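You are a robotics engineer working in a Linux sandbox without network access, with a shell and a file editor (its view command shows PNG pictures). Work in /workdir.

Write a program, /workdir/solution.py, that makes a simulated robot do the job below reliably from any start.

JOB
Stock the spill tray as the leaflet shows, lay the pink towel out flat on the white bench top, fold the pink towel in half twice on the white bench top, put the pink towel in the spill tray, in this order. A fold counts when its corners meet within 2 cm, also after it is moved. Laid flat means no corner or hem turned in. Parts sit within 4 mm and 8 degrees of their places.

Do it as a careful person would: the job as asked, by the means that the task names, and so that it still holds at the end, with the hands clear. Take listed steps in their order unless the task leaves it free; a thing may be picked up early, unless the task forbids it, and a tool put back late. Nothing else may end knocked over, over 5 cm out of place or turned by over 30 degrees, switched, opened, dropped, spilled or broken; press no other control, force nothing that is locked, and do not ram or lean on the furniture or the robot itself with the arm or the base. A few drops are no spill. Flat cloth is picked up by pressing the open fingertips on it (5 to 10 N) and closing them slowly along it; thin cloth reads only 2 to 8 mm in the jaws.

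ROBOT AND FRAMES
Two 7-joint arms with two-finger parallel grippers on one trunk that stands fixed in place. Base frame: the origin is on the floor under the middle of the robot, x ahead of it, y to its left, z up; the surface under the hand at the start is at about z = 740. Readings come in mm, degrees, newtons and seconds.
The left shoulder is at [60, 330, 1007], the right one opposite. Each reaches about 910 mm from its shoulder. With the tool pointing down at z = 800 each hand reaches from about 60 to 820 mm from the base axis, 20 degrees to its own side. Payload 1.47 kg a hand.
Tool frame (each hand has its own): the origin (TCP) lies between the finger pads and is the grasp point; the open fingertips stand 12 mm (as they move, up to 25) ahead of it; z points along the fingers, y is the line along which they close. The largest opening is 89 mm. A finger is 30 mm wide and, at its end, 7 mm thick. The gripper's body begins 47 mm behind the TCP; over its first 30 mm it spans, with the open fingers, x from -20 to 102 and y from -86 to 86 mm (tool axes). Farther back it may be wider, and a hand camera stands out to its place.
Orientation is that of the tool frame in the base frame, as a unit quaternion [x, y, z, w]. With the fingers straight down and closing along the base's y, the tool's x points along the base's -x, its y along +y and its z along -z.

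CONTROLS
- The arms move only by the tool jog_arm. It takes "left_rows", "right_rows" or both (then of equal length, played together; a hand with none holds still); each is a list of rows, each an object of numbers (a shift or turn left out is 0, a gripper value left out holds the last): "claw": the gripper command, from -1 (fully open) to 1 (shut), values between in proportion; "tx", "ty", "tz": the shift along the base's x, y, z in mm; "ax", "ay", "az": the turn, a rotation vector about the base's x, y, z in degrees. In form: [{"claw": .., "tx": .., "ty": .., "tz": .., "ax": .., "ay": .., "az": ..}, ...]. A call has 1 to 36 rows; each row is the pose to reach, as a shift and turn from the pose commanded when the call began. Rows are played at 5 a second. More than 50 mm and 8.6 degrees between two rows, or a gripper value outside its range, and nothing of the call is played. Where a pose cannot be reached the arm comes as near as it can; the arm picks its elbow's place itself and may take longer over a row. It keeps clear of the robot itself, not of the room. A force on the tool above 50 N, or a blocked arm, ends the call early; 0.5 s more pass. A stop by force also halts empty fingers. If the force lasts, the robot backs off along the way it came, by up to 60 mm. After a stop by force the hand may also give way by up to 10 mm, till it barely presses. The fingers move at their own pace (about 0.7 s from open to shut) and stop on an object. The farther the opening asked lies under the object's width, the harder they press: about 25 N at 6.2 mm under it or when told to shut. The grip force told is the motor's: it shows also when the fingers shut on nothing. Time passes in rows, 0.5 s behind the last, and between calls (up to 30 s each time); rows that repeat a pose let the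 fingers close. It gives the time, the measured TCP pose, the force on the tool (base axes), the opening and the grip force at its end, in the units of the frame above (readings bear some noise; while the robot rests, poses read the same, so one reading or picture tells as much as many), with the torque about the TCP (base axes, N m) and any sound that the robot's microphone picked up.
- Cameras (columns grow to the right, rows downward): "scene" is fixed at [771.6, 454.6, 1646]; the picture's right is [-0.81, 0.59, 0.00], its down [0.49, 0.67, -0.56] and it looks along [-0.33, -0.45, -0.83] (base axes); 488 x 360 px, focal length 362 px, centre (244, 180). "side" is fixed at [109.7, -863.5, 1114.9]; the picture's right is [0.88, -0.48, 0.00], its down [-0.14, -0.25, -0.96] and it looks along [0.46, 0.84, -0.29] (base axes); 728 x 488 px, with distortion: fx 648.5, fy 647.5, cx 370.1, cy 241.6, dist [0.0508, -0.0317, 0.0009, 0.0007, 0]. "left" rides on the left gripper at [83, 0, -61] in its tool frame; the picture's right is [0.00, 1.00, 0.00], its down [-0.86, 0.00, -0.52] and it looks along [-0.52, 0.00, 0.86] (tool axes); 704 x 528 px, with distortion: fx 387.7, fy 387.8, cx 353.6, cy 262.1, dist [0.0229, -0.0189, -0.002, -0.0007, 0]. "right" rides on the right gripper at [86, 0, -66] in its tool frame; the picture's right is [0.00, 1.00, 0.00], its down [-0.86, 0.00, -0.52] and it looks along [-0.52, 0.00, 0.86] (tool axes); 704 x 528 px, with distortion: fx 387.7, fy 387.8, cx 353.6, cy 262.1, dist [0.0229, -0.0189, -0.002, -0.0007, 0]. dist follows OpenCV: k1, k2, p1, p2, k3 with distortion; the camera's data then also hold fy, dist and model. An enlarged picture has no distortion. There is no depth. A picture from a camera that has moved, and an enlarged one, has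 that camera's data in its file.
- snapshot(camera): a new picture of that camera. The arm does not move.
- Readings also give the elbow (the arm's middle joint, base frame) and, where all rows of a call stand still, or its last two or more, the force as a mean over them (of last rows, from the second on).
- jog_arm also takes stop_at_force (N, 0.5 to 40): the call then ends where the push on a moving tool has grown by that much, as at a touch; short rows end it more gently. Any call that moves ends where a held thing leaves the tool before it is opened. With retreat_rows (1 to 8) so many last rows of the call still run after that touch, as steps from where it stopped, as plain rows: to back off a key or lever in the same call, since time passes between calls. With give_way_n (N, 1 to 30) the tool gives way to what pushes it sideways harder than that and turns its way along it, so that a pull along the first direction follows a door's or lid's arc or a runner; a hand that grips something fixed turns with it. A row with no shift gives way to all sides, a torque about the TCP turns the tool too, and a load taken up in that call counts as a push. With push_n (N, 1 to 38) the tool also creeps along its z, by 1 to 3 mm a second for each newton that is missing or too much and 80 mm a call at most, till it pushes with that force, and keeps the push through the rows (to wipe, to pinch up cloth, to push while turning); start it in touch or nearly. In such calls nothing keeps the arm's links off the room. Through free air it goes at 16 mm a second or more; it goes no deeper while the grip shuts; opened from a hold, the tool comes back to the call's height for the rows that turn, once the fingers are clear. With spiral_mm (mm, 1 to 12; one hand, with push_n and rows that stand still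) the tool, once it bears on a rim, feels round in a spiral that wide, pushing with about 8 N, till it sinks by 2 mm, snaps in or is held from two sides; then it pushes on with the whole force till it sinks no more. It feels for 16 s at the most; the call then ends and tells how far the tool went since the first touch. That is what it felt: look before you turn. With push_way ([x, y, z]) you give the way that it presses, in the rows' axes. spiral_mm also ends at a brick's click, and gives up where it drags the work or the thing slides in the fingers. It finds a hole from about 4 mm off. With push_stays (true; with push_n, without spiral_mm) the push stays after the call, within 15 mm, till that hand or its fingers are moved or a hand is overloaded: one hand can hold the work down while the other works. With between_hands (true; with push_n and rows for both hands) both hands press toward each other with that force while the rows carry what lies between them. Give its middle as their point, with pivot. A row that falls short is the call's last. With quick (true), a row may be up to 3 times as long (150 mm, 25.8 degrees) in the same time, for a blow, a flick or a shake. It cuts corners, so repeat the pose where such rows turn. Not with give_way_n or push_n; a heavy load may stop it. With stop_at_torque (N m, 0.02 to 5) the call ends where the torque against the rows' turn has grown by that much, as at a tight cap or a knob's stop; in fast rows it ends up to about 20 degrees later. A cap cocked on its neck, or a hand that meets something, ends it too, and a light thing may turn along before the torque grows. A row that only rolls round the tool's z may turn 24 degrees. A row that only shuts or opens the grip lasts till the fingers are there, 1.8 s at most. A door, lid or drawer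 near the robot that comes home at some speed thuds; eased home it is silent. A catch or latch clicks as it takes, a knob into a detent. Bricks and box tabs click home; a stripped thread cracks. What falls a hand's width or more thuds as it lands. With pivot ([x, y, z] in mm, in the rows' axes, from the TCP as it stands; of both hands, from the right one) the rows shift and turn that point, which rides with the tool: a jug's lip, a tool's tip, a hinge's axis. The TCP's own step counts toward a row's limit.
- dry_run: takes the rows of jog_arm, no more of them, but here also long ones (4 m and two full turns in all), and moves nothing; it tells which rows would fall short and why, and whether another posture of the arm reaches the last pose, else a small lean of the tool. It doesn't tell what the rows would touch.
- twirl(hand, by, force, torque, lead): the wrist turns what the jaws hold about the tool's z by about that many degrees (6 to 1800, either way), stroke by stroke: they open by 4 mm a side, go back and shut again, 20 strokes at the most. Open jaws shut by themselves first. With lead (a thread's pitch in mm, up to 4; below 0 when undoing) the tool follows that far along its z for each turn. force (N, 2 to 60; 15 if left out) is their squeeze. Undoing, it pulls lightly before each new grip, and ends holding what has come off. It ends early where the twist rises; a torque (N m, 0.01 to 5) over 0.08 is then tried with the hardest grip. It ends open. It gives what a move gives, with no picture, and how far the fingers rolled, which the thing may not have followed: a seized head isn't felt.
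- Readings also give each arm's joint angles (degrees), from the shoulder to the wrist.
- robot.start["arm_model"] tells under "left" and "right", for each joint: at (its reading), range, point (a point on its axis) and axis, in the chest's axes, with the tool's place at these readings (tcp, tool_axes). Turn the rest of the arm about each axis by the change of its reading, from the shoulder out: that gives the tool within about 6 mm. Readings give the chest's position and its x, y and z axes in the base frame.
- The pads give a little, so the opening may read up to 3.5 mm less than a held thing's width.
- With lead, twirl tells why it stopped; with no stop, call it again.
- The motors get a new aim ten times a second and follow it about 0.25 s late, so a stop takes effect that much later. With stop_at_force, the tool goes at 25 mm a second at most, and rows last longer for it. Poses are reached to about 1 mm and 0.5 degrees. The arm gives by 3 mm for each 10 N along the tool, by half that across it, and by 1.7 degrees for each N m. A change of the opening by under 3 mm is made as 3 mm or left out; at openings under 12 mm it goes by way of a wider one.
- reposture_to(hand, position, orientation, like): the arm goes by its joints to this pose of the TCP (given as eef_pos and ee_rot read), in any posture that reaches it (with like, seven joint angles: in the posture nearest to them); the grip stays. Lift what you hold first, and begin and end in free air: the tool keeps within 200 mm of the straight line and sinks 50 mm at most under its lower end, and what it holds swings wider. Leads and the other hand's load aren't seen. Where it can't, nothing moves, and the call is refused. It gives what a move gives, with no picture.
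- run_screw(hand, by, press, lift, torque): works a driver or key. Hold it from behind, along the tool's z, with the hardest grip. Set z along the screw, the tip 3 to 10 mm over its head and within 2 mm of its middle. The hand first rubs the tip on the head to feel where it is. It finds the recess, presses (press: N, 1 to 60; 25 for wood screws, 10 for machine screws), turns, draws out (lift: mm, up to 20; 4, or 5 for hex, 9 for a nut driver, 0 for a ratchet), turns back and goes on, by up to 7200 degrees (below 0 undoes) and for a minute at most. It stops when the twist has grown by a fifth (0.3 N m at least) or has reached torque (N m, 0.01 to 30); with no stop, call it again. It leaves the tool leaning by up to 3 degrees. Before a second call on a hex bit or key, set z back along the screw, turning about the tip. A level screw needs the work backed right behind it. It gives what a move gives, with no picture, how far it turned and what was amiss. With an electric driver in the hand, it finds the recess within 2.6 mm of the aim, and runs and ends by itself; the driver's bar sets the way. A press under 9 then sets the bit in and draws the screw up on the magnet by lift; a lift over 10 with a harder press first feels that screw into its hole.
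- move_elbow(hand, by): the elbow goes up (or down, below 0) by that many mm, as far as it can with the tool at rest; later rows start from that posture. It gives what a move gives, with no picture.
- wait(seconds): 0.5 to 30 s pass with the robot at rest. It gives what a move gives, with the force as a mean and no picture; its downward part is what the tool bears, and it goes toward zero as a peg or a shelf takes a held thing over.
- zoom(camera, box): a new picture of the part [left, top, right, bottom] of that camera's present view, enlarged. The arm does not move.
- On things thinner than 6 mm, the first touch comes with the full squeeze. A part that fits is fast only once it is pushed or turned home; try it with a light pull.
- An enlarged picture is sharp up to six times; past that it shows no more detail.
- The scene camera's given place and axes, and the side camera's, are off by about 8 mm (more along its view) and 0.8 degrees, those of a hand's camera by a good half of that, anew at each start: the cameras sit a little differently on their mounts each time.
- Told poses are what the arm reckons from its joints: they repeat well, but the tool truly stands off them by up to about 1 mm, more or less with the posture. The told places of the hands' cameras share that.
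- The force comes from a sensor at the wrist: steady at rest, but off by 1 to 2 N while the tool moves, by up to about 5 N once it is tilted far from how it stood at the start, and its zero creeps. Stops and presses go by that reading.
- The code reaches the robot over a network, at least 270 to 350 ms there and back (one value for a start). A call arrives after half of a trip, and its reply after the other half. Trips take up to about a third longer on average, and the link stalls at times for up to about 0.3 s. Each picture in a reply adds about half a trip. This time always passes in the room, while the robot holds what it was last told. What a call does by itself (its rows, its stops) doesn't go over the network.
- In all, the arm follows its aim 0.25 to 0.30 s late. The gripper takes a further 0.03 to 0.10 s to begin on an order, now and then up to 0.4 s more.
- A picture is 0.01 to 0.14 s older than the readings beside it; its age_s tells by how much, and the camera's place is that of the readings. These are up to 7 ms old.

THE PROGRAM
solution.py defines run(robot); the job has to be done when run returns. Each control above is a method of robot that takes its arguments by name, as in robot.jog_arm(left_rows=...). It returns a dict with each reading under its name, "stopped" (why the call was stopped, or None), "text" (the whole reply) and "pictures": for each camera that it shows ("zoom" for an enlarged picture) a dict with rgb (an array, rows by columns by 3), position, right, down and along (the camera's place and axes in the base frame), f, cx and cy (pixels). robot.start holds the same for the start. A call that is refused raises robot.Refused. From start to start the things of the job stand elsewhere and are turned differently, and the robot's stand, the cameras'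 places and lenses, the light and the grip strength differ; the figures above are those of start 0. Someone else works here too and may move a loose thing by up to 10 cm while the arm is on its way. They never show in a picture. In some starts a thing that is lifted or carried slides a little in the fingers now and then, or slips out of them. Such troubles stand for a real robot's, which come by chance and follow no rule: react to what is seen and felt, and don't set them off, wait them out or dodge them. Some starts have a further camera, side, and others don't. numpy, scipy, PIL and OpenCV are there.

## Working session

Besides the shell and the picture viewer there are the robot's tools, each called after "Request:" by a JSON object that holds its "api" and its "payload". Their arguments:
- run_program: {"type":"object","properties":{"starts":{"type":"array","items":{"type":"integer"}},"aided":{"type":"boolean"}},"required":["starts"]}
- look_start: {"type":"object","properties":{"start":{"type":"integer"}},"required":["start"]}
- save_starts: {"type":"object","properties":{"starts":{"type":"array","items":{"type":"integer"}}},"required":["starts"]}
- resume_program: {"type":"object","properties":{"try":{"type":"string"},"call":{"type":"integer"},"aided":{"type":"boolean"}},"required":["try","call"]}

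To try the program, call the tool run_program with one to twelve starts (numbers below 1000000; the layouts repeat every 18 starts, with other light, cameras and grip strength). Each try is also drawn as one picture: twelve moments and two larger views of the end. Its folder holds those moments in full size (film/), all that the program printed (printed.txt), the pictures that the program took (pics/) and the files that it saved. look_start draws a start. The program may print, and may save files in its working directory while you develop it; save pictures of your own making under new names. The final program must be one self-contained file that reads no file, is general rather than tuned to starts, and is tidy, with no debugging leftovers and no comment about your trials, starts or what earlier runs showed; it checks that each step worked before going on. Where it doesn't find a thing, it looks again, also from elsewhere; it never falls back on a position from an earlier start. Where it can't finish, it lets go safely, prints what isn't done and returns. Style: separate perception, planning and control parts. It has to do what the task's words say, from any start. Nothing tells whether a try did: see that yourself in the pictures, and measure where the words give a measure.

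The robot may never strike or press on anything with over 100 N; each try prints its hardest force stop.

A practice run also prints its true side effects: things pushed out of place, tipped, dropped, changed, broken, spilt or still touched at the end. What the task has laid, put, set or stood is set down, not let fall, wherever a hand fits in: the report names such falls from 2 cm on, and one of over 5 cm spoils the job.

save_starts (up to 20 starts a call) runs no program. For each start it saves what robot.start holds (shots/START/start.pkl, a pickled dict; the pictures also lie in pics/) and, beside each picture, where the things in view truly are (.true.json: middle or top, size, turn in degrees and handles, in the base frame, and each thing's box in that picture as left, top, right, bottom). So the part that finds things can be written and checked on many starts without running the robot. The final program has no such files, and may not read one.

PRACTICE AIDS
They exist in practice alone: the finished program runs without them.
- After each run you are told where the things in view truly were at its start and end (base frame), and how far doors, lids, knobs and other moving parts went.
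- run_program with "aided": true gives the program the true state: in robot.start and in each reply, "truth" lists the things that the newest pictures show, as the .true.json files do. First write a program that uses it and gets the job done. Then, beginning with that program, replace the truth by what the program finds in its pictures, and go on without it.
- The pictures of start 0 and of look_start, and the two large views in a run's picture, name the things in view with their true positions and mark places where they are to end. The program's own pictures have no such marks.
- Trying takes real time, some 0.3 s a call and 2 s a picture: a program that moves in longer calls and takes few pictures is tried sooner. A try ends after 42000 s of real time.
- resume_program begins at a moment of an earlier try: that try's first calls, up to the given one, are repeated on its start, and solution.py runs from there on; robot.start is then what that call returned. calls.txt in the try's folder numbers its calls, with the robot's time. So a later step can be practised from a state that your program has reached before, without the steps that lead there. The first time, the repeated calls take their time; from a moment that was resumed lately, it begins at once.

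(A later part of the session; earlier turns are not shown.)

```bash
cd /workdir && cat src/r_towel.py
```

```text
# ======================================================================================
# The job: the towel
# ======================================================================================

EMPTY_READING = 2.0
FIRM_READING = 4.2
THICKEST_READING = 32.0
TAUT_FORCE = 0.7
DIAGONAL_SPAN = 385.0
SURE = -4.0
MOST_GOES = 30


class Mishap(Exception):
    """The towel was not as expected, or was missed or lost."""


class TowelHands:
    """Looking at the towel, and taking, moving and letting go of it."""

    def __init__(self, worker):
        self.worker, self.rig, self.world = worker, worker.rig, worker.world
        self.pinched_at = {}
        self.misses = 0

    def observe(self, folds=0):
        """The whole towel, seen from above."""
        for attempt in range(8):
            if self.world.towel is None:
                self.search()
            box = cv2.boxPoints(cv2.minAreaRect(self.world.towel.astype(np.float32)))
            level = (self.world.levels_at(box.mean(0)) + [BENCH_Z])[0]
            middle = at_height(box.mean(0), level)
            hand = "left" if middle[1] > -110 else "right"
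            easy = middle_yaw(hand, middle)
            yaw = easy + wrap(bearing(min(box[1] - box[0], box[2] - box[1], key=norm)) - easy, 180)
            pose = viewing(hand, middle, 430 + 25 * (attempt // 2), yaw + 30 * (attempt // 3), slant=24)
            cloth = spot_cloth(self.worker.look_from_above(hand, pose), 2 ** folds * TOWEL_LAYER, level)
            self.world.towel = cloth and hull_of(cloth.outline)
            if cloth and cloth.is_whole and (norm(cloth.middle - middle[:2]) < 70 or attempt > 1):
                return cloth
        raise Trouble("the towel could not be seen as a whole")

    def search(self):
        for hand in HANDS:
            cloths = [cloth for cloth in map(spot_cloth, self.worker.sweep(hand)) if cloth and cloth.cover > 0.12]
            if cloths:
                self.world.towel = hull_of(max(cloths, key=lambda cloth: cloth.cover).outline)
                return
        raise Trouble("the towel was not found")

    def holding(self):
        return [hand for hand in HANDS if EMPTY_READING < self.rig.opening(hand) < THICKEST_READING]

    def approach(self, poses):
        """Bring these hands over their poses, open; the other one stays out of the way."""
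        for hand in HANDS:
            if hand not in poses:
                self.worker.park(hand)
        for hand, pose in poses.items():
            self.worker.swing_over(hand, pose.shifted(-6 * (len(poses) - 1) * pose.lean), elbow_out=True)
        if self.rig.follow({hand: [hovering(pose)] for hand, pose in poses.items()},
                           openings=dict.fromkeys(poses, FULL_OPENING)):
            raise Mishap

    def check_place(self, cloth, poses, layers):
        """How far from where it was seen each hand finds the towel, from just over its pose."""
        self.approach(poses)
        shifts = {}
        for hand, pose in poses.items():
            near = spot_cloth(self.rig.look(hand), layers * TOWEL_LAYER)
            shifts[hand] = near and near.shift_from(cloth, pose.pos[:2])
            if shifts[hand] is None:
                raise Mishap
        return shifts

    def take(self, cloth, poses, pinch):
        """Pinch the towel, if it still lies as it was seen."""
        shifts = self.check_place(cloth, poses, pinch.layers)
        self.pinch({hand: pose.shifted(shifts[hand]) for hand, pose in poses.items()}, pinch)

    def take_end(self, cloth, spines):
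        """Pinch the strip's end, if it still lies as it was seen. Returns the spots as they were found."""
        def poses():
            return {hand: spine.pose(*TAKE_END) for hand, spine in spines.items()}

        spines = in_step(spines, self.check_place(cloth, poses(), END_PINCH.layers))
        self.pinch(poses(), END_PINCH)
        return spines

    def pinch(self, poses, pinch):
        """Press the open fingertips on the cloth and close them slowly along it."""
        openings = [pinch.opening] * 10 + list(np.arange(pinch.opening - 4, 11.9, -4)) + [0.0] * 4
        self.rig.follow({hand: [pose.shifted(-(20 + 2 * pinch.layers) * pose.axes[:, 2])] for hand, pose in poses.items()},
                        speed=150, openings=dict.fromkeys(poses, pinch.opening))
        overloaded = self.rig.press(poses, openings, pinch.push)
        self.rig.grip(dict.fromkeys(poses, FULL_OPENING if overloaded else 0.0))
        if not all(pinch.least < self.rig.opening(hand) < THICKEST_READING for hand in poses):
            self.misses += 1
            self.release(poses, FULL_OPENING if overloaded else pinch.opening)
            raise Mishap
        self.pinched_at, self.misses = poses, 0

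    def follow_edge(self, cloth, spines, expected, layers):
        """How far the towel's edge has been drawn along at each hand's spot of it, since it was seen."""
        shifts = {}
        for hand, spine in spines.items():
            edge = cloth.edge_near(spine.pos[:2], spine.way)
            now = spot_cloth(self.rig.look(hand), layers * TOWEL_LAYER)
            if now:
                rough = now.edge_near(edge + expected, spine.way) - edge
                fine = now.shift_from(replace(cloth, outline=cloth.outline + rough), edge + rough + 35 * spine.way, 30)
                if fine is not None:
                    shifts[hand] = rough + fine
        if not shifts:
            raise Mishap
        return shifts

    def lower_edge(self, expected):
        """The towel's edge that lies about there on the bench, and how many of its corners the hands see bare."""
        tips = {}
        for hand in HANDS:
            cloth = spot_cloth(self.rig.look(hand))
            for tip in cloth.tips() if cloth else ():
                if tip.doubt < 1.0 and norm(tip.xy - expected.spot(hand)[:2]) < 80:
                    tips[hand] = tip
        if not tips:
            raise Mishap
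        return long_side(tips), len(tips)

    def let_go(self, spines, steps):
        """Open the fingers that have laid the towel down, by these steps."""
        self.rig.play({hand: [leaning_out(hand, pose) for pose in spine.poses(steps)] for hand, spine in spines.items()},
                      [step[3] for step in steps], repeat=2)
        self.leave(spines)

    def carry(self, paths, speed=120.0):
        if self.rig.follow(paths, speed) or not set(paths) <= set(self.holding()):
            raise Mishap

    def release(self, hands, opening):
        """Open the fingers slowly, and lift them off the towel."""
        self.rig.open_slowly(hands, opening)
        self.leave(hands)

    def smooth_down(self, hands, hold=None):
        """Let go with the fingertips lightly on the cloth, so that they smooth out the pleat of the pinch."""
        loose = max(self.rig.opening(hand) for hand in hands) + 9
        drifts = hold and {hand: 0.4 * hold.outward(hand) for hand in hands}
        self.rig.press(hands, [0.0] * 3 + list(np.linspace(loose, 62.0, 11)), 2.5, drifts)
        self.leave(hands)

    def leave(self, hands):
        poses = {hand: self.rig.pose(hand) for hand in hands}
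        self.rig.follow({hand: [drawn_in(hand, pose.shifted(shift)) for shift in (40 * UP, at_height(-2 * pose.lean, 110))]
                         for hand, pose in poses.items()}, speed=100)

    def stretch(self, room, hold, span):
        """Draw the hands apart till the hanging towel is taut between them. Returns their distance."""
        def pull():
            return (self.rig.force("right")[1] - self.rig.force("left")[1]) / 2

        slack = pull()
        while pull() - slack < TAUT_FORCE and span < 440:
            span += 9.0
            self.carry(hold.paths([hanging(room, span)] * 3))
        return span - max(pull() - slack - 1.0, 0.0) / 0.35

    def hang_up(self, room, cloth, hold, pinch):
        """Hang the towel taut between the hands. Returns their distance."""
        self.take(cloth, hold.pinches, pinch)
        lines = hold.lifting(room)
        self.carry(hold.paths(lines), 150)
        self.pinched_at = {}
        return self.stretch(room, hold, lines[-1].span)

    def put_back(self, hands):
        """Take what these hands still hold back to where they pinched it."""
        self.rig.follow({hand: [self.pinched_at[hand].shifted(z * UP) for z in (40, 4)] for hand in hands}, 120)
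        self.smooth_down(hands)

    def trail(self, room, hand):
        """Hang the towel from one hand and draw it out on the bench; the other hand lets go."""
        self.rig.grip({OTHER[hand]: FULL_OPENING})
        self.worker.park(OTHER[hand])
        lift, wipe, draw = trailing(room, hand, self.rig.pose(hand))
        self.world.towel = hull_of([pose.pos[:2] + aside for pose in draw for aside in ([-60, 0], [60, 0])])
        for path, least in ((lift, EMPTY_READING), (wipe, FIRM_READING), (draw, EMPTY_READING)):
            if self.rig.opening(hand) > least:
                self.rig.move(hand, *path, speed=130)
        self.release([hand], self.rig.opening(hand) + 40)


class Folder:
    """Takes the towel through its steps, going back to spreading it whenever its shape is not as it should be."""

    def __init__(self, worker):
        self.worker, self.rig, self.world = worker, worker.rig, worker.world
        self.hands = TowelHands(worker)
        self.folds = None
        self.fold_faces = None
        self.notes = []
        self.poor_passes = 0

    def finish(self):
        for _ in range(MOST_GOES):
            cloth = self.hands.observe(self.folds or 0)
            if self.folds:
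                self.notes = [(corner, SURE) for corner in self.loose_corners(cloth)]
            if self.folds is None or not cloth.has_folds(self.folds):
                self.folds = 0 if cloth.has_folds(0) else None
            if self.folds == 2:
                self.world.tray = self.worker.find_tray()
                if outside_by(self.world.well, cloth.outline).max() < 6:
                    return
            room = Room(self.world)
            try:
                step = {0: self.fold_once, 1: self.fold_again, 2: self.put_in_tray}.get(self.folds)
                if step is None or not step(room, cloth):
                    self.spread(room, cloth)
            except (Mishap, self.rig.robot.Refused):
                self.recover(room)
        raise Trouble("the towel would not lie as it should")

    def loose_corners(self, cloth):
        """Where the folded towel's own corners lie on each other."""
        return cloth.side_facing(-self.fold_faces)[self.folds - 1:2]

    def steps_left(self):
        steps = ["lay the towel out flat", "fold it in half", "fold it in half again", "put it in the tray"]
        return steps[0 if self.folds is None else self.folds + 1:]

    def recover(self, room):
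        """Let go of the towel: where it was taken, if it has not come far from there, or else drawn out."""
        holding = self.hands.holding()
        for hand in set(HANDS) - set(holding):
            self.rig.grip({hand: FULL_OPENING})
            self.worker.park(hand)
        if holding and all(hand in self.hands.pinched_at and self.rig.pose(hand).pos[2] < 920 for hand in holding):
            self.hands.put_back(holding)
        elif holding:
            self.trail(room, holding[0])

    def spread(self, room, cloth):
        """Make one move toward a flat towel. Trailed by a corner, it shows the opposite one; hung by those two,
        it lies as two triangles; and hung by one side, it can be laid flat."""
        pinch = (TOP_PINCH if cloth.is_doubled else TIP_PINCH).after(self.hands.misses)
        hold = choose_hold(room, cloth, self.notes, pinch) if self.poor_passes < 4 and cloth.cover > 0.29 else None
        if hold is None:
            self.shake_out(room, cloth, pinch)
        else:
            self.poor_passes += 1.0 if cloth.cover < 0.85 else 0.5
            self.draw_out(room, cloth, hold, pinch)

    def draw_out(self, room, cloth, hold, pinch):
        """Hang the towel taut between two tips and draw it out on the bench."""
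        self.notes = self.notes + [(pose.pos[:2], 1.0) for pose in hold.pinches.values()]
        span = self.hands.hang_up(room, cloth, hold, pinch)
        diagonal = span > DIAGONAL_SPAN
        if diagonal:
            hold = replace(hold, side=-1.0)
        plan = laying(room, hold, span)
        if plan is None:
            raise Mishap
        there, drawing = plan
        self.hands.carry(hold.paths(there), 100)
        self.world.towel = hull_of([line.spot(hand)[:2] for line in (drawing[0], drawing[-1]) for hand in HANDS])
        self.hands.carry(hold.paths(drawing))
        self.notes = [(self.rig.pose(hand).pos[:2], SURE if diagonal else 1.2) for hand in HANDS]
        self.rig.follow({hand: [self.rig.pose(hand).at_z(LAY_Z - 3)] for hand in HANDS}, speed=60)
        self.hands.smooth_down(HANDS, hold)

    def shake_out(self, room, cloth, pinch):
        """Hang the towel from one spot of its top layer and trail it along the bench."""
        choice = choose_spot(room, cloth, self.notes, pinch)
        if choice is None:
            raise Trouble("no hand can get at the towel")
        hand, pose = choice
        self.notes = self.notes + [(pose.pos[:2], 3.0)]
        self.hands.approach({hand: pose})
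        self.hands.pinch({hand: pose}, pinch)
        self.trail(room, hand)

    def trail(self, room, hand):
        self.hands.trail(room, hand)
        self.notes, self.poor_passes = [], 0

    def fold_once(self, room, cloth):
        """Take one long side of the flat towel onto the other. False if it does not lie where that can be done."""
        pinch = TIP_PINCH.after(self.hands.misses)
        hold = hold_for_halving(room, cloth, pinch)
        if hold is None or cloth.outline[:, 0].min() < self.world.front_x + 10:
            return False
        span = self.hands.hang_up(room, cloth, hold, pinch)
        lines = laying_half(room, span)
        y = lines[0].middle[1]
        self.world.towel = rectangle((TOWEL_SHORT / 2, TOWEL_LONG), (LOWER_EDGE_X + TOWEL_SHORT / 4, y))
        self.hands.carry(hold.paths(lines), 100)
        edge, _ = self.hands.lower_edge(Line(np.array([LOWER_EDGE_X, y, BENCH_Z]), 90.0, TOWEL_LONG))
        self.hands.carry(hold.paths(bringing_back(edge, span)[:1]), 70)
        edge, corners = self.hands.lower_edge(edge)
        if corners < 2:
            raise Mishap
        self.hands.carry(hold.paths(bringing_back(edge, span)[1:]), 70)
        self.hands.smooth_down(HANDS, hold)
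        self.folds, self.fold_faces, self.notes = 1, heading(0.0), []
        return True

    def fold_again(self, room, cloth):
        """Take one end of the strip onto the other. False if it does not lie where that can be done."""
        plan = next(foldings(room, cloth), None)
        if plan is None:
            return False
        starts, goals, drawn = plan
        starts = self.hands.take_end(cloth, starts)
        self.hands.carry({hand: [starts[hand].pose(*RAISE_END)] + goals[hand].shifted(drawn).poses(DRAW_BACK)
                          for hand in HANDS}, 70)
        goals = in_step(goals, self.hands.follow_edge(cloth, goals, drawn, END_PINCH.layers))
        self.hands.carry(stepping(goals, TURN_OVER), 70)
        self.hands.let_go(goals, LET_END_GO)
        self.worker.park("left")
        self.folds, self.fold_faces, self.notes = 2, -goals["left"].way, []
        self.world.towel = hull_of(np.vstack([rectangle((90, 90), goal.pos[:2] - 60 * goal.way) for goal in goals.values()]))
        return True

    def put_in_tray(self, room, cloth):
        """Lift the folded towel and set it down in the tray's well. False if it does not lie for that."""
        plan = into_tray(room, cloth, self.fold_faces)
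        if plan is None:
            return False
        start, goal = plan[0].pose(*TAKE_FOLD), plan[1]
        down = goal.poses(LAY_IN)
        self.hands.take(cloth, {"right": start}, PLEAT_PINCH)
        self.rig.move("right", start.shifted(80 * UP), speed=50)
        self.hands.pinched_at = {}
        self.hands.carry({"right": swinging(start, down[0]) + down[:1]}, 100)
        self.world.towel = self.world.well
        self.hands.carry({"right": down[1:]}, 40)
        self.hands.let_go({"right": goal}, LET_FOLD_GO)
        self.fold_faces = goal.way
        return True
```

```bash
cd /workdir && cat src/i_cloth_plan.py
```

```text
# ======================================================================================
# Planning: room for handling the towel
# ======================================================================================

HANG_Z = 1160.0
LAY_Z = 772.0
SHUT = 10.0
ARMS_APART, WRISTS_APART = 85.0, 180.0


@dataclass(frozen=True)
class Pinch:
    """How cloth is taken: from which opening, with what push, on how many layers, the least it then reads,
    and how far inside a tip."""
    opening: float
    push: float
    layers: int
    least: float
    inset: float = 0.0

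    @property
    def z(self):
        return BENCH_Z + fingertip_lead(0) + 0.55 * self.layers * TOWEL_LAYER

    def after(self, misses):
        """The wider and firmer pinch that is tried after so many misses."""
        return replace(self, opening=min(self.opening + 8 * (misses % 4), 86.0), push=self.push + misses % 4)


def is_steady(hand, pose):
    """Near the shoulder, fingers that lean away from it bring two pairs of joints in line, and the arm may swing."""
    outward = (pose.pos - SHOULDER[hand])[:2]
    return norm(outward) > 520 or pose.lean @ unit(outward) < 3


def pinch_poses(hand, xy, way, pinch, lean=0.0):
    """The poses at xy that close across this way and lean along it, the one that winds the wrist less first."""
    middle = middle_yaw(hand, xy)
    yaws = sorted((wound(hand, xy, bearing(way) + turn) for turn in (0, 180)), key=lambda yaw: abs(yaw - middle))
    poses = [Pose(at_height(xy, pinch.z), yaw, lean * way) for yaw in yaws]
    return [pose for pose in poses if can_take(hand, pose) and is_steady(hand, pose)]


def hovering(pose):
    """Where a hand checks the towel's place before it comes down to this pose."""
    return pose.shifted(at_height(-1.5 * pose.lean, LOOK_BACK))


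def leaning_out(hand, pose):
    """The pose, its fingers leant so that the wrist is neither out of reach nor right over the shoulder."""
    outward, distance = unit((pose.pos - SHOULDER[hand])[:2]), norm((pose.pos - SHOULDER[hand])[:2])
    pose = replace(pose, lean=pose.lean - max(210.0 - distance, 0.0) / 4.3 * outward)
    leant = (replace(pose, lean=pose.lean + angle * outward) for angle in np.arange(0.0, 31.0, 3.0))
    return next((option for option in leant if in_reach(hand, option.shifted(10 * outward))), pose)


class Room:
    """The space that the towel and the hands have on the bench."""

    def __init__(self, world):
        self.world = world
        self.obstacles = Obstacles(world.solids(towel=False))

    def is_bare(self, xy):
        """Whether this is a spot of the bench top itself."""
        return xy[0] > self.world.front_x + 8 and self.world.levels_at(xy) != [] and outside_by(
            rectangle(TRAY_SIZE), self.world.tray.to_local(xy))[0] > 0

    def fits(self, paths, opening, gap=8.0):
        """Whether the hands can go these ways in step, clear of the things on the bench and of each other."""
        if not all(can_take(hand, pose) for hand, path in paths.items() for pose in path):
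            return False
        points = hand_points(opening)
        for poses in zip(*paths.values()):
            if self.obstacles.gap([pose.to_base(points) for pose in poses]) < gap:
                return False
            grippers = [pose.to_base(points[points[:, 2] > -90]) for pose in poses]
            wrists = [pose.to_base([0, 0, -WRIST_BEHIND_TCP])[:2] for pose in poses]
            arms = [np.linspace(SHOULDER[hand][:2], wrist, 20) for hand, wrist in zip(paths, wrists)]
            if len(poses) == 2 and (least_distance(*grippers) < 14 or norm(wrists[0] - wrists[1]) < WRISTS_APART
                                    or least_distance(*arms) < ARMS_APART):
                return False
        return True

    def fits_pinch(self, poses, pinch):
        return (self.fits({hand: [pose] for hand, pose in poses.items()}, pinch.opening)
                and self.fits({hand: [hovering(pose)] for hand, pose in poses.items()}, FULL_OPENING))

    @property
    def hanging_spot(self):
        """Where the right hand holds the towel up: well over the bench, and left of the tray."""
        return np.array([min(self.world.front_x + 190, 470.0),
                         max(tray_solid(self.world.tray)[:, 1].max() + 60, -30.0)])


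def least_distance(first, second):
    return cKDTree(first).query(second)[0].min()


# ======================================================================================
# Planning: spreading the towel
# ======================================================================================

# The first takes all that lies at a tip; the second takes only the top layer of a folded towel.
TIP_PINCH = Pinch(44.0, 7.0, 1, 2.2, 18.0)
TOP_PINCH = Pinch(36.0, 6.0, 2, 2.2, 50.0)
TAUT_SHORTFALL = 48.0
FOLDING_Y, NEAREST_X, FARTHEST_X = 215.0, 610.0, 702.0
LEAST_PROMISE = 0.33


@dataclass(frozen=True)
class Line:
    """Two hands side by side: their middle, the bearing from the right one to the left one, and their distance."""
    middle: np.ndarray
    way: float
    span: float

    def spot(self, hand):
        return self.middle + at_height(SIDE[hand] * self.span / 2 * heading(self.way), 0.0)

    def splay(self, hand):
        """How a hand leans to keep the wrists apart."""
        return -SIDE[hand] * max(WRISTS_APART + 25 - self.span, 0.0) / 8.4 * heading(self.way)

    def toward(self, other, share):
        return Line(*(a + share * (b - a) for a, b in
                      ((self.middle, other.middle), (self.way, other.way), (self.span, other.span))))


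@dataclass(frozen=True)
class Hold:
    """The towel held by two tips. side is 1 where its body lies to the left of the line, else -1; the yaws,
    counted from the line's bearing, point each hand along its corner's diagonal."""
    pinches: dict
    line: Line
    side: float
    yaws: dict

    def paths(self, lines):
        return {hand: [leaning_out(hand, Pose(line.spot(hand), line.way + self.yaws[hand], line.splay(hand)))
                       for line in lines] for hand in HANDS}

    def outward(self, hand):
        """The way that a hand's corner points when the towel is laid down."""
        return unit([self.side, SIDE[hand]])

    def lifting(self, room):
        """The lines from the pinches up to where the towel hangs free."""
        span = float(np.clip(self.line.span - 14, 150.0, 316.0))
        low = Line(self.line.middle + 70 * UP, max(self.line.way, 18.0), span)
        high = Line(low.middle + 170 * UP, low.way, max(span, 190.0))
        return [low] + [high.toward(hanging(room, high.span), share) for share in np.linspace(0, 1, 7)]


def hanging(room, span):
    return Line(at_height(room.hanging_spot + [0, span / 2], HANG_Z), 90.0, span)


def body_side(cloth, left, right):
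    """1 if the towel lies to the left of the line from the right spot to the left one, else -1."""
    return 1.0 if (cloth.middle - right) @ across(left - right) > 0 else -1.0


def holds_on(room, cloth, tips, pinch):
    """The ways in which the hands can take these tips, one each, and hang the towel up."""
    spots = {hand: tip.xy + pinch.inset * tip.inward for hand, tip in tips.items()}
    between = spots["left"] - spots["right"]
    line = Line(at_height((spots["left"] + spots["right"]) / 2, pinch.z), 90 + wrap(bearing(between) - 90),
                norm(between))
    side = body_side(cloth, spots["left"], spots["right"])
    diagonals = {"right": 45 * side, "left": 180 - 45 * side}
    for leans in ((0, 0), (0, -10), (10, 10), (8, -16), (18, 18)):
        for poses in itertools.product(*(pinch_poses(hand, spots[hand], tips[hand].inward, pinch, lean)
                                         for hand, lean in zip(HANDS, leans))):
            pinches = dict(zip(HANDS, poses))
            hold = Hold(pinches, line, side, {
                hand: pose.yaw - line.way + wrap(line.way + diagonals[hand] - bearing(tips[hand].inward))
                for hand, pose in pinches.items()})
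            if room.fits_pinch(pinches, pinch) and room.fits(hold.paths(hold.lifting(room)), SHUT):
                yield hold


def ranked_tips(cloth, notes):
    """The towel's tips, likeliest corner first. Each note is a spot and the doubt that it adds to a tip there."""
    tips = [replace(tip, doubt=max(tip.doubt + sum(more for spot, more in notes if norm(tip.xy - spot) < 50), -3.5))
            for tip in cloth.tips()]
    return sorted(tips, key=lambda tip: tip.doubt)


def pair_chances(cloth, first, second):
    """How likely two tips are the ends of a long side, of a short side and of a diagonal.
    How far apart they are tells the more, the more open the towel lies."""
    distance = norm(first.xy - second.xy)
    lengths, spreads = np.array([368.0, 273.0, 452.0]), np.array([9.0, 7.0, 16.0])
    straight = np.interp(cloth.cover, [0.3, 0.6, 0.9], [0.1, 0.6, 0.9])
    densities = (straight * np.exp(-0.5 * ((distance - lengths) / spreads) ** 2) / (2.5 * spreads)
                 + (1 - straight) * 2 * distance / lengths ** 2 * (distance < lengths + spreads))
    corners = 1 / ((1 + np.exp(first.doubt)) * (1 + np.exp(second.doubt)))
    weights = corners * densities / 3
    return weights / (weights.sum() + (1 - corners) * np.interp(distance, [380, 420], [1 / 380, 1 / 3000]))


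def overhang(cloth, first, second):
    """How much of the towel lies on the lesser side of the line through two tips."""
    offsets = (cloth.outline - first.xy) @ across(unit(second.xy - first.xy))
    return min(offsets.max(), -offsets.min())


def choose_hold(room, cloth, notes, pinch):
    """The two-handed hold that promises most, or None. A side promises less if other cloth may lie across it,
    or if it cannot be laid down with a wipe over the bench's edge."""
    tips = [tip for tip in ranked_tips(cloth, notes) if room.is_bare(tip.xy + pinch.inset * tip.inward)]
    options = []
    for left, right in itertools.permutations(tips, 2):
        between = left.xy - right.xy
        if norm(between) > 95 and unit(between)[1] > -0.5:
            sides = np.array([1.0, 0.85] if body_side(cloth, left.xy, right.xy) > 0 else [0.9, 0.5])
            sides *= [1.0, 0.5 if cloth.cover > 0.985 else 1.0]
            sides *= np.interp(overhang(cloth, left, right), [30, 70], [1.0, 0.6])
            options.append((pair_chances(cloth, left, right) @ [*sides, 0.5], {"left": left, "right": right}))
    for promise, pair in sorted(options, key=lambda option: -option[0]):
        for hold in holds_on(room, cloth, pair, pinch) if promise > LEAST_PROMISE else ():
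            if room.fits(hold.paths([hanging(room, 420.0)]), SHUT) and all(laying(room, hold, span) for span in (230, 340, 450)):
                return hold
    return None


def laying(room, hold, span):
    """The lines that take the hanging towel to the bench, and those that draw it out there; or None.

    Drawn away from the robot, it is first let down before the bench's edge, which wipes its lower corners out.
    """
    length = TOWEL_SHORT if span > (TOWEL_LONG + TOWEL_SHORT) / 2 - TAUT_SHORTFALL else TOWEL_LONG
    front, y = room.world.front_x, hanging(room, span).middle[1]
    y = max(y, FOLDING_Y) if length == TOWEL_SHORT else y
    for shorter, aside in itertools.product((0, 30, 60, 90, 130), (0, 40, 80)):
        if hold.side > 0:
            end = np.clip(front + length + 22, NEAREST_X, FARTHEST_X) - shorter
            there = [(front - 40, length + 50), (front - 40, length - 75)]
            drawing = [(front + 50, length - 75), (0.45 * front + 0.55 * end, 0.46 * length), (end - 80, 45)]
        else:
            end = max(front + (70 if length == TOWEL_SHORT else 20), 325.0)
            start = min(end + length + 40, FARTHEST_X) - shorter
            there = [(start, length + 30), (start, length + 5)]
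            drawing = [(start - 45, length - 25), ((start + end) / 2, 0.53 * length), (end + 80, 55)]
        drawing += [(end - 25 * hold.side, 12), (end, 0), (end - 6 * hold.side, 0)]
        there, drawing = ([Line(np.array([x, y + aside, min(LAY_Z + z, HANG_Z)]), 90.0, span) for x, z in steps]
                          for steps in (there, drawing))
        if room.fits(hold.paths(there + drawing), TIP_PINCH.opening):
            return there, drawing
    return None


def choose_spot(room, cloth, notes, pinch):
    """A hand and its pose for taking the towel at one spot, at a tip or else anywhere; or None."""
    spots = [(tip.xy + pinch.inset * tip.inward, tip.inward) for tip in ranked_tips(cloth, notes)]
    spots += [(cloth.middle + share * (xy - cloth.middle), unit(cloth.middle - xy))
              for share in (0.7, 0.4, 0.1) for xy in cloth.outline[::25]]
    for (xy, way), hand in itertools.product(spots, HANDS):
        on_rack = TRAY_TOP - BENCH_Z if room.world.levels_at(xy)[-1:] == [TRAY_TOP] else 0.0
        for pose in pinch_poses(hand, xy, way, pinch):
            if xy[0] > room.world.front_x + 12 and room.fits_pinch({hand: pose.shifted(on_rack * UP)}, pinch):
                return hand, pose.shifted(on_rack * UP)
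    return None


def trailing(room, hand, pose):
    """One hand's ways to lift the towel clear by one spot, to wipe its tail over the bench's edge,
    and to draw it out to the left."""
    (x, y), before = room.hanging_spot, room.world.front_x - 30
    lift = [pose.pos + 100 * UP, pose.at_z(HANG_Z).pos, (x, y, HANG_Z + 70)]
    wipe = [(before, y, HANG_Z + 70), (before, y, HANG_Z - 20), (x - 70, y, HANG_Z - 20)]
    draw = [(x, y + 70, HANG_Z - 45), (x + 10, y + 230, 985), (x, y + 420, 790), (x, y + 435, LAY_Z)]
    return [[drawn_in(hand, leaning_out(hand, Pose(np.array(stop), pose.yaw))) for stop in way] for way in (lift, wipe, draw)]


# ======================================================================================
# Planning: folding the towel and putting it in the tray
# ======================================================================================

@dataclass(frozen=True)
class Spine:
    """A spot of a fold or an edge, on the surface; the way that it faces; and the yaw and the sideways lean of a
    hand that holds it there.

    A step gives the place of the lower fingertip, ahead of that spot and above the surface, then the fingers' lean
    toward the towel, and their opening.
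    """
    pos: np.ndarray
    way: np.ndarray
    yaw: float
    splay: np.ndarray = field(default_factory=lambda: np.zeros(2))

    def pose(self, ahead, up, lean, opening):
        axes = turn3(at_height(lean * across(self.way), 0.0)) @ Pose(self.pos, self.yaw, self.splay).axes
        fingertip = self.pos + at_height(ahead * self.way, up)
        to_middle = opening / 2 * axes[:, 1] * np.sign(axes[:2, 1] @ -self.way)
        return Pose.from_axes(fingertip + to_middle - fingertip_lead(opening) * axes[:, 2], axes, self.yaw)

    def poses(self, steps):
        return [self.pose(*step) for step in steps]

    def shifted(self, shift):
        return replace(self, pos=self.pos + at_height(shift, 0.0))


def stepping(spines, steps):
    return {hand: spine.poses(steps) for hand, spine in spines.items()}


def letting_go(steps, width):
    """The steps that follow these: the upper finger stays as a backstop, so the cloth can only fall outward."""
    ahead, up, lean, _ = steps[-1]
    return tuple((ahead + share * width, up + higher, lean, SHUT + share * width)
                 for share, higher in ((0.22, 0), (0.44, 0), (0.67, 3), (0.86, 8), (1.0, 16)))


def peering(room, point, outward, elevation):
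    """A hand and its pose for looking at a corner from outside and above, or None."""
    for distance, steeper, hand in itertools.product((250, 310), (0, 10, 20), HANDS[::1 if point[1] > -60 else -1]):
        level, up = distance * heading(elevation + steeper)
        eye, easy = point + at_height(level * outward, up), middle_yaw(hand, point)
        pose = Pose(eye, easy + np.clip(wrap(bearing(-outward) - easy), -138, 138))
        pose = replace(pose, pos=eye - pose.axes @ CAMERA_IN_TOOL)
        if room.fits({hand: [pose]}, FULL_OPENING, gap=20.0):
            return hand, pose
    return None


# The first fold: the towel, hung by a long side, is laid out half way, and that side is brought back over it.
# The steps give the hands' distance behind the edge that lies on the bench, and their height.
LOWER_EDGE_X, LONG_SPAN = 395.0, 339.0
LAY_HALF = ((170, 90), (145, 104))
BRING_BACK = ((142, 104), (120, 110), (87, 92), (56, 64), (34, 38), (19, 18), (13, 3))
# The upper layer will lie inside the second fold, where it gains in length.
INNER_LEAD = 7.0


def laying_half(room, span):
    """The lines that wipe the hanging towel's lower half over the bench's edge and draw it out."""
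    front, y = room.world.front_x, max(hanging(room, span).middle[1], FOLDING_Y)
    steps = [(front - 40, TOWEL_SHORT + 50), (front - 40, TOWEL_SHORT - 75), (front + 50, TOWEL_SHORT - 75)]
    steps += [(LOWER_EDGE_X + behind, z) for behind, z in LAY_HALF]
    return [Line(np.array([x, y, LAY_Z + z]), 90.0, span) for x, z in steps]


def hold_for_halving(room, cloth, pinch):
    """A hold on a long side of the flat towel that has the cameras facing outward, or None."""
    tips = [min(cloth.tips(), key=lambda tip: norm(tip.xy - corner)) for corner in cloth.corners()]
    for left, right in sorted((tips[:2], tips[2:]), key=lambda pair: pair[1].xy[1] - pair[0].xy[1]):
        for hold in holds_on(room, cloth, {"left": left, "right": right}, pinch):
            paths = hold.paths(laying_half(room, LONG_SPAN))
            if all(heading(paths[hand][0].yaw) @ hold.outward(hand) > 0 for hand in HANDS) and room.fits(paths, SHUT):
                return hold
    return None


def long_side(tips):
    """The long side that faces the robot, from one or both of its corners."""
    hand, tip = next(iter(tips.items()))
    way = bearing(tips["left"].xy - tips["right"].xy) if len(tips) == 2 else bearing(tip.inward) + 90 + 45 * SIDE[hand]
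    middle = np.mean([tip.xy - SIDE[hand] * TOWEL_LONG / 2 * heading(way) for hand, tip in tips.items()], 0)
    return Line(at_height(middle, BENCH_Z), way, TOWEL_LONG)


def bringing_back(edge, span):
    """The lines that take the held side onto the one that lies on the bench."""
    middle = edge.middle[:2] + INNER_LEAD * heading(edge.way)
    return [Line(at_height(middle + behind * heading(edge.way - 90), LAY_Z + z), edge.way, span)
            for behind, z in BRING_BACK]


# The second fold: both hands take the strip's right end, draw the strip back till they both reach its left end,
# and turn the one over onto the other. They take it so far from its loose side, and lean apart to give the wrists room.
LANES, SPLAY = {"left": 114.0, "right": 30.0}, 12.0
END_PINCH = Pinch(56.0, 8.0, 2, 3.5)
TAKE_END, RAISE_END = (5, 5, 12, END_PINCH.opening), (-16, 40, 8, SHUT)
DRAW_BACK = ((-203, 110, -10, SHUT), (-238, 150, -10, SHUT), (-133, 168, 0, SHUT))
TURN_OVER = ((-100, 135, 4, SHUT), (-64, 100, 10, SHUT), (-40, 55, 10, SHUT), (-27, 27, 12, SHUT), (-20, 14, 12, SHUT))
LET_END_GO = letting_go(TURN_OVER, 36.0)
# So much cloth is gathered in the jaws, and unfolds as it is let go.
GATHERED = {"left": 38.0, "right": 35.0}


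def foldings(room, cloth):
    """Ways to fold the strip: each hand's spot at the end that is taken and at the other, and how far that is drawn."""
    first, last = sorted(cloth.side_facing(heading(180))[:2], key=lambda corner: corner[1])
    way = unit(last - first)
    starts, goals = {}, {}
    for hand, lane in LANES.items():
        start, goal = (cloth.edge_near(corner - lane * across(way), end * way) for corner, end in ((first, -1), (last, 1)))
        inward = SIDE[hand] * across(way)
        starts[hand] = Spine(at_height(start, BENCH_Z), -way, wound(hand, start, bearing(inward)), SPLAY * inward)
        goals[hand] = replace(starts[hand], pos=at_height(goal - GATHERED[hand] * way, BENCH_Z + 2 * TOWEL_LAYER), way=way)
    for meeting in (288, 258, 228, 198) if way[1] > 0.95 else ():
        drawn = way * min(meeting - last[1], 0)
        if all(room.fits({hand: starts[hand].poses((TAKE_END, RAISE_END)) + goals[hand].shifted(drawn).poses(
                DRAW_BACK + TURN_OVER + LET_END_GO)}, END_PINCH.opening) for hand in HANDS):
            yield starts, goals, drawn


def in_step(spines, shifts):
    """The hands' spots, each shifted; across their way both are shifted alike, so as not to stretch the edge."""
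    mean = np.mean(list(shifts.values()), 0)
    return {hand: spine.shifted(mean + (shifts.get(hand, mean) - mean) @ spine.way * spine.way)
            for hand, spine in spines.items()}


# The right hand gathers the folded towel's second fold into a pleat, which grips all four layers. The hanging end
# is let down in the well and drawn along its floor, and the pleat springs open as it is let go.
PLEAT_PINCH = Pinch(76.0, 14.0, 4, 15.0)
TAKE_FOLD = (0.5, 6, 5, PLEAT_PINCH.opening)
LAY_IN = ((-195, 163, 0, SHUT), (-195, 118, 0, SHUT), (-150, 101, 0, SHUT), (-105, 71, 0, SHUT), (-70, 43, 0, SHUT),
          (-57, 28, 0, SHUT))
LET_FOLD_GO = letting_go(LAY_IN, 66.0)
FOLD_IN_WELL, PLEAT_ASIDE = 100.0, 0.0
CARRY_Z = 1050.0


def swinging(start, goal):
    """The right hand's way across, high enough for the hanging towel to clear what stands in the tray."""
    return [drawn_in("right", start.toward(goal, share).at_z(CARRY_Z)) for share in np.linspace(0, 1, 9)]


def into_tray(room, cloth, facing):
    """Where the folded towel's second fold lies and where it is to lie in the well, or None."""
    tray, corners = room.world.tray, cloth.side_facing(facing)
    way = unit(corners[0] + corners[1] - corners[2] - corners[3])
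    edge = at_height(cloth.edge_near((corners[0] + corners[1]) / 2 + PLEAT_ASIDE * across(way), way), BENCH_Z)
    options = []
    for turn, end, aside in itertools.product((90, -90), (0, 180), (10, 0, -10)):
        start = Spine(edge, way, wound("right", edge, bearing(way) + turn))
        onward = heading(tray.yaw + end)
        xy = tray.to_base(WELL_CENTRE) + FOLD_IN_WELL * onward + (aside + PLEAT_ASIDE) * across(onward)
        goal = Spine(at_height(xy, TRAY_FLOOR), onward, wound("right", xy, bearing(onward) + turn))
        if room.fits_pinch({"right": start.pose(*TAKE_FOLD)}, PLEAT_PINCH) and all(
                room.fits({"right": [goal.pose(*step)]}, step[3], gap=1.0) for step in LAY_IN + LET_FOLD_GO):
            options.append((abs(goal.yaw - start.yaw) - 5 * aside, start, goal))
    return min(options, key=lambda option: option[0])[1:] if options else None
```

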